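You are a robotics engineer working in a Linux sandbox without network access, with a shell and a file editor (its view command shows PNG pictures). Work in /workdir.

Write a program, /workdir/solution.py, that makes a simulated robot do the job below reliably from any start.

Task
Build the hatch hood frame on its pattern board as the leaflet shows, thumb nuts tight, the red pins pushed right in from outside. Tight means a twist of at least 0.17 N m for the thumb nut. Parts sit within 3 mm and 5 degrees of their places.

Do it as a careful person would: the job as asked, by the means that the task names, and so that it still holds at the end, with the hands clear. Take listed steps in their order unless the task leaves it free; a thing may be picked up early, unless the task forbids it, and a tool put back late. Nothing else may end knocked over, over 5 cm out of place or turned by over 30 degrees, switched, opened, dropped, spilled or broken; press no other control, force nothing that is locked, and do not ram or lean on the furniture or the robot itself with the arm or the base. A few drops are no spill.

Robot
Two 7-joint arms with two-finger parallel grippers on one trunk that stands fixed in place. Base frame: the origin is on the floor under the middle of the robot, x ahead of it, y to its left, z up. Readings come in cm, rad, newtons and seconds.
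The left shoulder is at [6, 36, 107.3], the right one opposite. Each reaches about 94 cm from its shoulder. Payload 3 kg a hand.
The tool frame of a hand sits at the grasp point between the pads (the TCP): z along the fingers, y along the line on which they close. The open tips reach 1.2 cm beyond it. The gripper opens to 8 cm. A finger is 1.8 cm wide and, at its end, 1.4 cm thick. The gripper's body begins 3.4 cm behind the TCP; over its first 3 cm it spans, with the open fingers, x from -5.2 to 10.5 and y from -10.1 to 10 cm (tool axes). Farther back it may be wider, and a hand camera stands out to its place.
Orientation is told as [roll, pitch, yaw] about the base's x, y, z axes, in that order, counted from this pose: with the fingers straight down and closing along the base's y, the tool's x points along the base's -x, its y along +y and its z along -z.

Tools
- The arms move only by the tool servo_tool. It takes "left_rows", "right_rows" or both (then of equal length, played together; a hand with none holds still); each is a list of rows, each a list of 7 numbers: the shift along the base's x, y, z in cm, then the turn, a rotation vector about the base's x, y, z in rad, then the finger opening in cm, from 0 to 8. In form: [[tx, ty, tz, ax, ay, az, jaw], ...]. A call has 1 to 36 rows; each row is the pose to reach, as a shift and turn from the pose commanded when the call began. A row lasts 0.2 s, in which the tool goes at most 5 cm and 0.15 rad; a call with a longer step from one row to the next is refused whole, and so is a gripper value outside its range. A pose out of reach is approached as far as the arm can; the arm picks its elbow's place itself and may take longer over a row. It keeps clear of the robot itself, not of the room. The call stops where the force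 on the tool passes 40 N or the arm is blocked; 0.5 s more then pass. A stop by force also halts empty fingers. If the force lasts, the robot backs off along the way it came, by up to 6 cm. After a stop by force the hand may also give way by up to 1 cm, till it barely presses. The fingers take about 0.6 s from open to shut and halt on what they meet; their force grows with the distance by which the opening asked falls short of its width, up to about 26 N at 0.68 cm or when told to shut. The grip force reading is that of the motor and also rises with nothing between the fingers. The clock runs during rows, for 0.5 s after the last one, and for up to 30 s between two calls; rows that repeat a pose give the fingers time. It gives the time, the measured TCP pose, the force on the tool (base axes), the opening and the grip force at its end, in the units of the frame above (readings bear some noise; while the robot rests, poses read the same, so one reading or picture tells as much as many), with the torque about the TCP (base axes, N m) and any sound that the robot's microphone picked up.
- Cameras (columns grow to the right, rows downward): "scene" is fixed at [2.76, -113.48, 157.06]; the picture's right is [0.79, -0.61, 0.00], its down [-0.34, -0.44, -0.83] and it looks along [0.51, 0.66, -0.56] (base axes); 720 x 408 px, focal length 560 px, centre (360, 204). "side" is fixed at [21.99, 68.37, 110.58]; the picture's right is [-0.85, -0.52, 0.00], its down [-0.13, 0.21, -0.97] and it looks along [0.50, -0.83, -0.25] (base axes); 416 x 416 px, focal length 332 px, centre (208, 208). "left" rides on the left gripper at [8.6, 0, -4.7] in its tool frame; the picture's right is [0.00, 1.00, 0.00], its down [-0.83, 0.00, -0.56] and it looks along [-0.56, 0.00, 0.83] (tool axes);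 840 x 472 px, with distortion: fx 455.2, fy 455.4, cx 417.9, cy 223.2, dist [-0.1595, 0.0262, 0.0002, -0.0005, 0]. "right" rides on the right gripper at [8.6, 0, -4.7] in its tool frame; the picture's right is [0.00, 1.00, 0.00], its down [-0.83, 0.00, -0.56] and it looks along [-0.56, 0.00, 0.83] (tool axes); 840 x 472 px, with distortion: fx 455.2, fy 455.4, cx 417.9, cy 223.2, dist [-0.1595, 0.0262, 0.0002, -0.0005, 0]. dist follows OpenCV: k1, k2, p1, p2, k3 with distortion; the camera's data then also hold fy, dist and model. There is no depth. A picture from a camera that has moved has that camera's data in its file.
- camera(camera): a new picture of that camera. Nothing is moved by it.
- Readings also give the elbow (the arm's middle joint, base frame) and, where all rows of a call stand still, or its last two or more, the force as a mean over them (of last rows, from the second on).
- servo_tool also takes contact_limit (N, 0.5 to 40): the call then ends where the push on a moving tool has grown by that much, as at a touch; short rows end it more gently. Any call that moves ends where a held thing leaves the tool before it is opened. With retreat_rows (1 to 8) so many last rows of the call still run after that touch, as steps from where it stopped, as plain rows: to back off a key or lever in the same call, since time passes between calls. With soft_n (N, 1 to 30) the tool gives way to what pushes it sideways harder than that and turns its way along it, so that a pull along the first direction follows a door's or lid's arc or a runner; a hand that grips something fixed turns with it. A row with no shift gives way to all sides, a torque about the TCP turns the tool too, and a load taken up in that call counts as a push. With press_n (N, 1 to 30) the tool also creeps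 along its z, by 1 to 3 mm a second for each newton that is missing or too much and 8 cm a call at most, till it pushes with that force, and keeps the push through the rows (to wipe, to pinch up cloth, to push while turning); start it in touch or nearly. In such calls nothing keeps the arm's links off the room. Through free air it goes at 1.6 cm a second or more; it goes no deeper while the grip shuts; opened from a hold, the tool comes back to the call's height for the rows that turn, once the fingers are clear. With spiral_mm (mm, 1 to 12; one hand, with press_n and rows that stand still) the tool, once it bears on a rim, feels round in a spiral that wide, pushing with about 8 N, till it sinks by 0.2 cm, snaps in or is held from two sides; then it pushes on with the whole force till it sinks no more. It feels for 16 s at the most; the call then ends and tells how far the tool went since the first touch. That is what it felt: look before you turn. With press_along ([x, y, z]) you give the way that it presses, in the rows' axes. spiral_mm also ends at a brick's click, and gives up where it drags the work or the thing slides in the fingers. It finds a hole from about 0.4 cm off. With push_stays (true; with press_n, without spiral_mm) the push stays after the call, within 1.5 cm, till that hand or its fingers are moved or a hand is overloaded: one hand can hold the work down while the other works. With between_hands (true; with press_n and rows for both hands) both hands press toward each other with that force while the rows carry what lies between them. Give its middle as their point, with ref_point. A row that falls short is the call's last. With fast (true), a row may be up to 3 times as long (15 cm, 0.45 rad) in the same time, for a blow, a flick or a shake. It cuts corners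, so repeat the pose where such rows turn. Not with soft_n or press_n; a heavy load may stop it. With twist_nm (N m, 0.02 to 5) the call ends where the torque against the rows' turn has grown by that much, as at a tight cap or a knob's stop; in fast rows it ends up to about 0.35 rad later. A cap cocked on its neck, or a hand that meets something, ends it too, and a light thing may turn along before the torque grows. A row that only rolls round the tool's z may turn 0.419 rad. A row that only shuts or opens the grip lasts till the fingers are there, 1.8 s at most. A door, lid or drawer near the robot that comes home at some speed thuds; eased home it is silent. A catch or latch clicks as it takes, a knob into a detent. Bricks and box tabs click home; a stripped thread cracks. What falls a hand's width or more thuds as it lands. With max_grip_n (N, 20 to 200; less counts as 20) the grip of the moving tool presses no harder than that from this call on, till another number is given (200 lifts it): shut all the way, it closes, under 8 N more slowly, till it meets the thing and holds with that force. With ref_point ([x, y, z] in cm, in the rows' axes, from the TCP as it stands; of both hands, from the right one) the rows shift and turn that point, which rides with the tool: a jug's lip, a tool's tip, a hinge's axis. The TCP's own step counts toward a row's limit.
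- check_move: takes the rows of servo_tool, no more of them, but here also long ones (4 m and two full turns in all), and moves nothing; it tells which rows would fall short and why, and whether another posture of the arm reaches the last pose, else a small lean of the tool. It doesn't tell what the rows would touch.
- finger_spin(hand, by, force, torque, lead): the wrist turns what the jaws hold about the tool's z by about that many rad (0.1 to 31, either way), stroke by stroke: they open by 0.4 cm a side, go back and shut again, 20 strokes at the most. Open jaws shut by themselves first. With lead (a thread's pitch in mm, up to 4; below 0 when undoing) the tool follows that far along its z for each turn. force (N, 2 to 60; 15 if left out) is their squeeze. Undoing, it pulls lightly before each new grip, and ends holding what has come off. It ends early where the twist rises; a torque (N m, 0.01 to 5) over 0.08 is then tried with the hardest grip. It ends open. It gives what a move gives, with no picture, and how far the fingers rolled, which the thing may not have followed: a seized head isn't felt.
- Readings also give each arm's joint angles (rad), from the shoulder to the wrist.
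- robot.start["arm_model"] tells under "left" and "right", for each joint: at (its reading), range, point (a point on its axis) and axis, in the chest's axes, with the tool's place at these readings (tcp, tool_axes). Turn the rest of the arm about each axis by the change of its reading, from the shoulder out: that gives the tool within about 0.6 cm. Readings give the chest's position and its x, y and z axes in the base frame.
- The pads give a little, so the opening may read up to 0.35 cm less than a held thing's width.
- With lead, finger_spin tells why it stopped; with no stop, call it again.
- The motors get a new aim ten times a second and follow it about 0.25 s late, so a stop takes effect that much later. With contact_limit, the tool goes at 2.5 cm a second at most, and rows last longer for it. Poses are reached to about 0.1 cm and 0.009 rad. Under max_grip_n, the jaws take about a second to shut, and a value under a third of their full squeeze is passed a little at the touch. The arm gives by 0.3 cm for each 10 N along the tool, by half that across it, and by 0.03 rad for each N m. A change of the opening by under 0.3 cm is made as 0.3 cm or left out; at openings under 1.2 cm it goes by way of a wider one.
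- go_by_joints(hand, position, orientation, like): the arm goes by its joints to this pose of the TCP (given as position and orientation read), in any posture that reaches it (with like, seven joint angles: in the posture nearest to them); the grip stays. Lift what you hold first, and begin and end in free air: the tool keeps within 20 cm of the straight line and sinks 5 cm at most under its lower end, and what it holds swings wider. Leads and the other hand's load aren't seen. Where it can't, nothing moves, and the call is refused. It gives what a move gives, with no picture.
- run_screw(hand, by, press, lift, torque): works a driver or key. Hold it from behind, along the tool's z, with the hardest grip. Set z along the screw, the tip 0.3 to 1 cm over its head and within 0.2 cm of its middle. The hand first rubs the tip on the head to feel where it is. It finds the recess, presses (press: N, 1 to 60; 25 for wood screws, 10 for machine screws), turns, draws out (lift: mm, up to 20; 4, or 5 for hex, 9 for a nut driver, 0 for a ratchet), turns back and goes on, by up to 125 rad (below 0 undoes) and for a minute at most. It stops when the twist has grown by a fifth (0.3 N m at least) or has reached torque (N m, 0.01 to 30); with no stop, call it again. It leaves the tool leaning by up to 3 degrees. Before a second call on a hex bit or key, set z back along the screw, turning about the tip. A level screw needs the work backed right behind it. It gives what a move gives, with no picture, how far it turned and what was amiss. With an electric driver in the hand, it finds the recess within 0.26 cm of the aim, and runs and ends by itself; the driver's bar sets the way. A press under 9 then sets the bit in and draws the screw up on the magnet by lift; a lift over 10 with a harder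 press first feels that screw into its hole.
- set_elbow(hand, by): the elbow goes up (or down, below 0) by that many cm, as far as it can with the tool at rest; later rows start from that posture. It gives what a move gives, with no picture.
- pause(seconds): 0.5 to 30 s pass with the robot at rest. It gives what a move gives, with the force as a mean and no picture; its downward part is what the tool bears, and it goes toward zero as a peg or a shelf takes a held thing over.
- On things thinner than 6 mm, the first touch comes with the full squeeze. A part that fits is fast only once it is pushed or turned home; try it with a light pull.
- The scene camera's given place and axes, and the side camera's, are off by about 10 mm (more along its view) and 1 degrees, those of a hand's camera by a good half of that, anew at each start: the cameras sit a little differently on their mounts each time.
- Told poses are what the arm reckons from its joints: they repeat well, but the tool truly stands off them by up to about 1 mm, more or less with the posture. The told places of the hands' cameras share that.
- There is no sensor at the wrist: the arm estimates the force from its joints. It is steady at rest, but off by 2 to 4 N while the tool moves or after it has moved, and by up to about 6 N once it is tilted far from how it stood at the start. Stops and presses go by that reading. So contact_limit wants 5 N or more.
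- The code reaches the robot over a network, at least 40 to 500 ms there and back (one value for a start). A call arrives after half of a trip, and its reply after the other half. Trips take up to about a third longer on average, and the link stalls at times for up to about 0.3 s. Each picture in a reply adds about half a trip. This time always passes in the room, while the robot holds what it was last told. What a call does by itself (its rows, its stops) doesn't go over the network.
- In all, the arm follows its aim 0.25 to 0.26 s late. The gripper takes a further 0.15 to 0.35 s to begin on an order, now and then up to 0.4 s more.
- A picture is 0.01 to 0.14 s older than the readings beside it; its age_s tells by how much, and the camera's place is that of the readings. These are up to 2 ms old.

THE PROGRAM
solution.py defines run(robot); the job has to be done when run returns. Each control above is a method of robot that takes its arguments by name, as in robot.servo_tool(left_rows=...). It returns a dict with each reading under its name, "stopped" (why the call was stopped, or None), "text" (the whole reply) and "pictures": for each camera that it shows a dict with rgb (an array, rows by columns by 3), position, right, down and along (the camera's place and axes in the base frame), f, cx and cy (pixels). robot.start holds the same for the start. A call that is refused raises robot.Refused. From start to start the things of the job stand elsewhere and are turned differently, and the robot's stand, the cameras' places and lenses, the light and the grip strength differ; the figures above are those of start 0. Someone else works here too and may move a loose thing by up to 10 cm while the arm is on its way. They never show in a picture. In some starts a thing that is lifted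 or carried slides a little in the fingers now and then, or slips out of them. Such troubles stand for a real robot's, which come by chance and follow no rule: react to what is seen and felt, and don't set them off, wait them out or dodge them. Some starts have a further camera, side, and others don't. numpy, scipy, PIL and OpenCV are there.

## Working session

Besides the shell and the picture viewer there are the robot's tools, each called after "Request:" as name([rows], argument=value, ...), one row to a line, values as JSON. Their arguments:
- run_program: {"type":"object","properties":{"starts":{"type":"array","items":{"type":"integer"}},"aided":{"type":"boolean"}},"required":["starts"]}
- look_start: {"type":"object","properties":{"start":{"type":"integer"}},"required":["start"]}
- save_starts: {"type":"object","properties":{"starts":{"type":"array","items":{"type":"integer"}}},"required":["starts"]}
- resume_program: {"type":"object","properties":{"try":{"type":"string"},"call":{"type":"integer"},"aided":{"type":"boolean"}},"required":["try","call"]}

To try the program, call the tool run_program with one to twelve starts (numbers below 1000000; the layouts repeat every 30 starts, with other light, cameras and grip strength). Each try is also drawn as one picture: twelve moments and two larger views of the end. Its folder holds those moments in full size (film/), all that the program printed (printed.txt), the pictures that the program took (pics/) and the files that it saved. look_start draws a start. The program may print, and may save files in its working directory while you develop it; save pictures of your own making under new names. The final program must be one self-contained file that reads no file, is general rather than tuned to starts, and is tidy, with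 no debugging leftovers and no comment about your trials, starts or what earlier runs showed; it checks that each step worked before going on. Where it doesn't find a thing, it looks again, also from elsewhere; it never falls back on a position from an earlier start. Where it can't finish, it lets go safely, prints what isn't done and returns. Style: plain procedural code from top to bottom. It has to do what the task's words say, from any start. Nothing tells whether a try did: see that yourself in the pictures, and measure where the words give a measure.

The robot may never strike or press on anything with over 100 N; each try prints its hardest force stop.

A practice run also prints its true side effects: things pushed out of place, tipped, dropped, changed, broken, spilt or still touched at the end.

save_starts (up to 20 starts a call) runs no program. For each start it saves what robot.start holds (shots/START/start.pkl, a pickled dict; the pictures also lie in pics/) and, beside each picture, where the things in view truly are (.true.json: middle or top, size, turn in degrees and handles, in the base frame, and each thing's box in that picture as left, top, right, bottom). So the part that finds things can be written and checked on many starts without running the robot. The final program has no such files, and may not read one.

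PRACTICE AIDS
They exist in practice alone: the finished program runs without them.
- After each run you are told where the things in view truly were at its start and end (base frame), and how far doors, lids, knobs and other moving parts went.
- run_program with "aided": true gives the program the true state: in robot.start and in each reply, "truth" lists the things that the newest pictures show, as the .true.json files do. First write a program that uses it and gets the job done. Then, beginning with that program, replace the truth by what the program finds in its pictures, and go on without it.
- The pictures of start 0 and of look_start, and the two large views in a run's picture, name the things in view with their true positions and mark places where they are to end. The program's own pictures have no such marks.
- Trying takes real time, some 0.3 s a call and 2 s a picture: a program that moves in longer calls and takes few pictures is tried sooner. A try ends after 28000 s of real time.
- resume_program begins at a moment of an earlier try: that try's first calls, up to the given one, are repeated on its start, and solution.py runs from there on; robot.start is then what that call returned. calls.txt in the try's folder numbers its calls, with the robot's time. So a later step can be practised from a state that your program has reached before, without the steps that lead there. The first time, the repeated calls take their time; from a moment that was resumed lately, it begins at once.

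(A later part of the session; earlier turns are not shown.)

View /workdir/runs/045_start86/film.png

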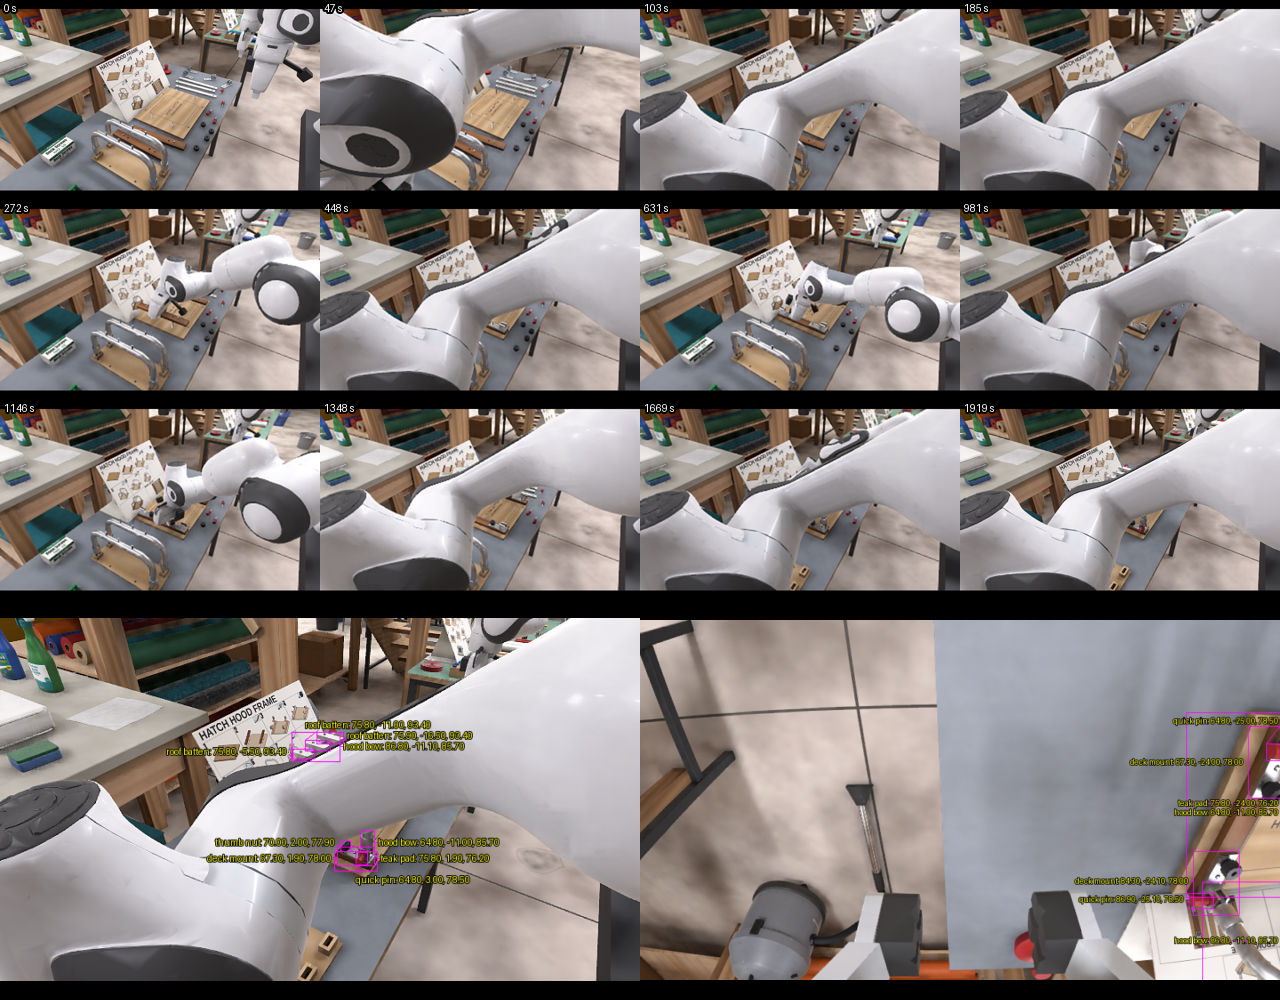

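View /workdir/runs/045_start75/film.png

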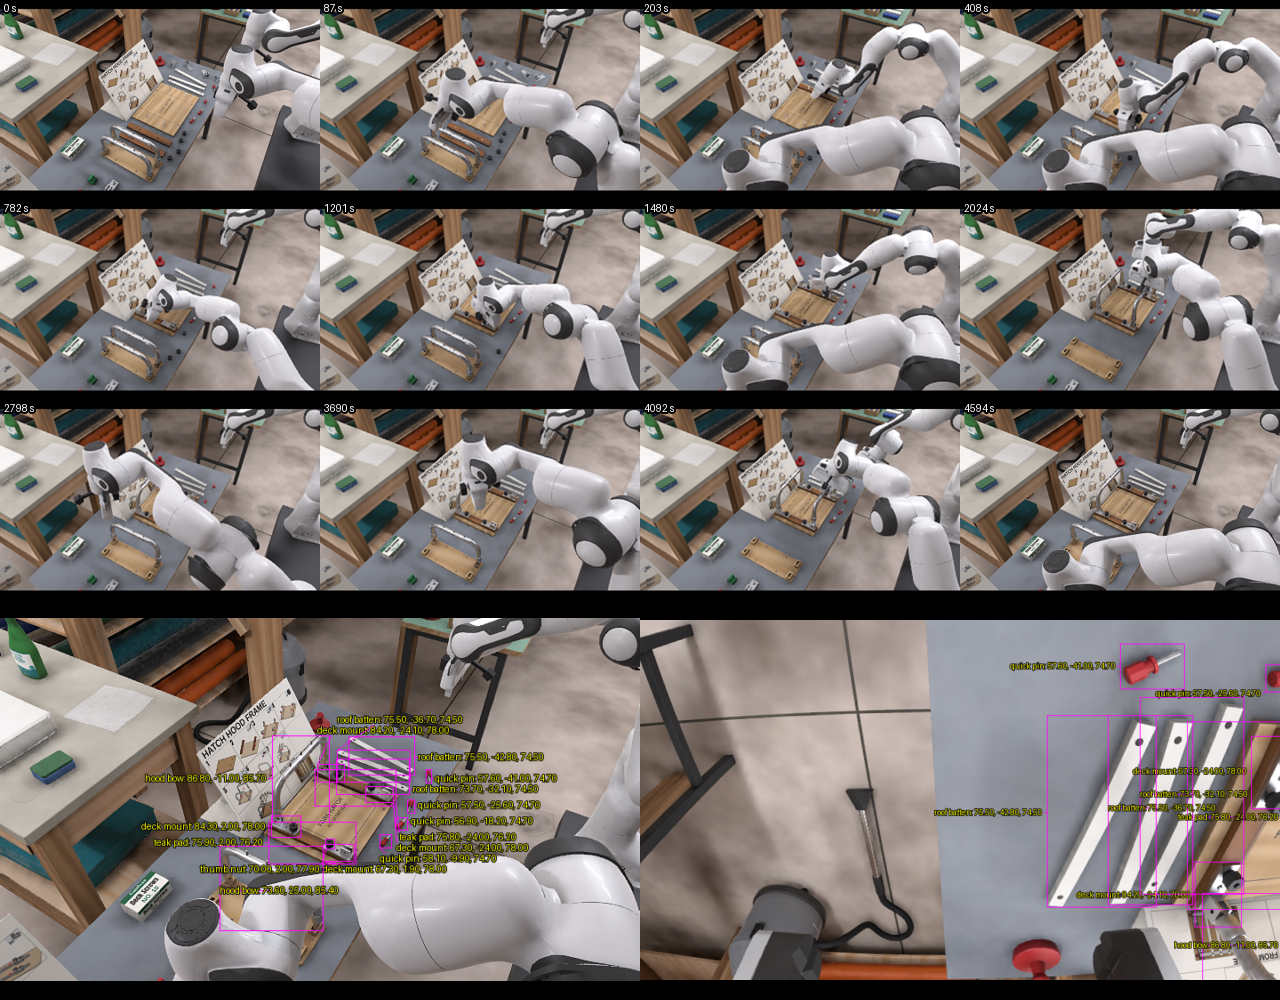

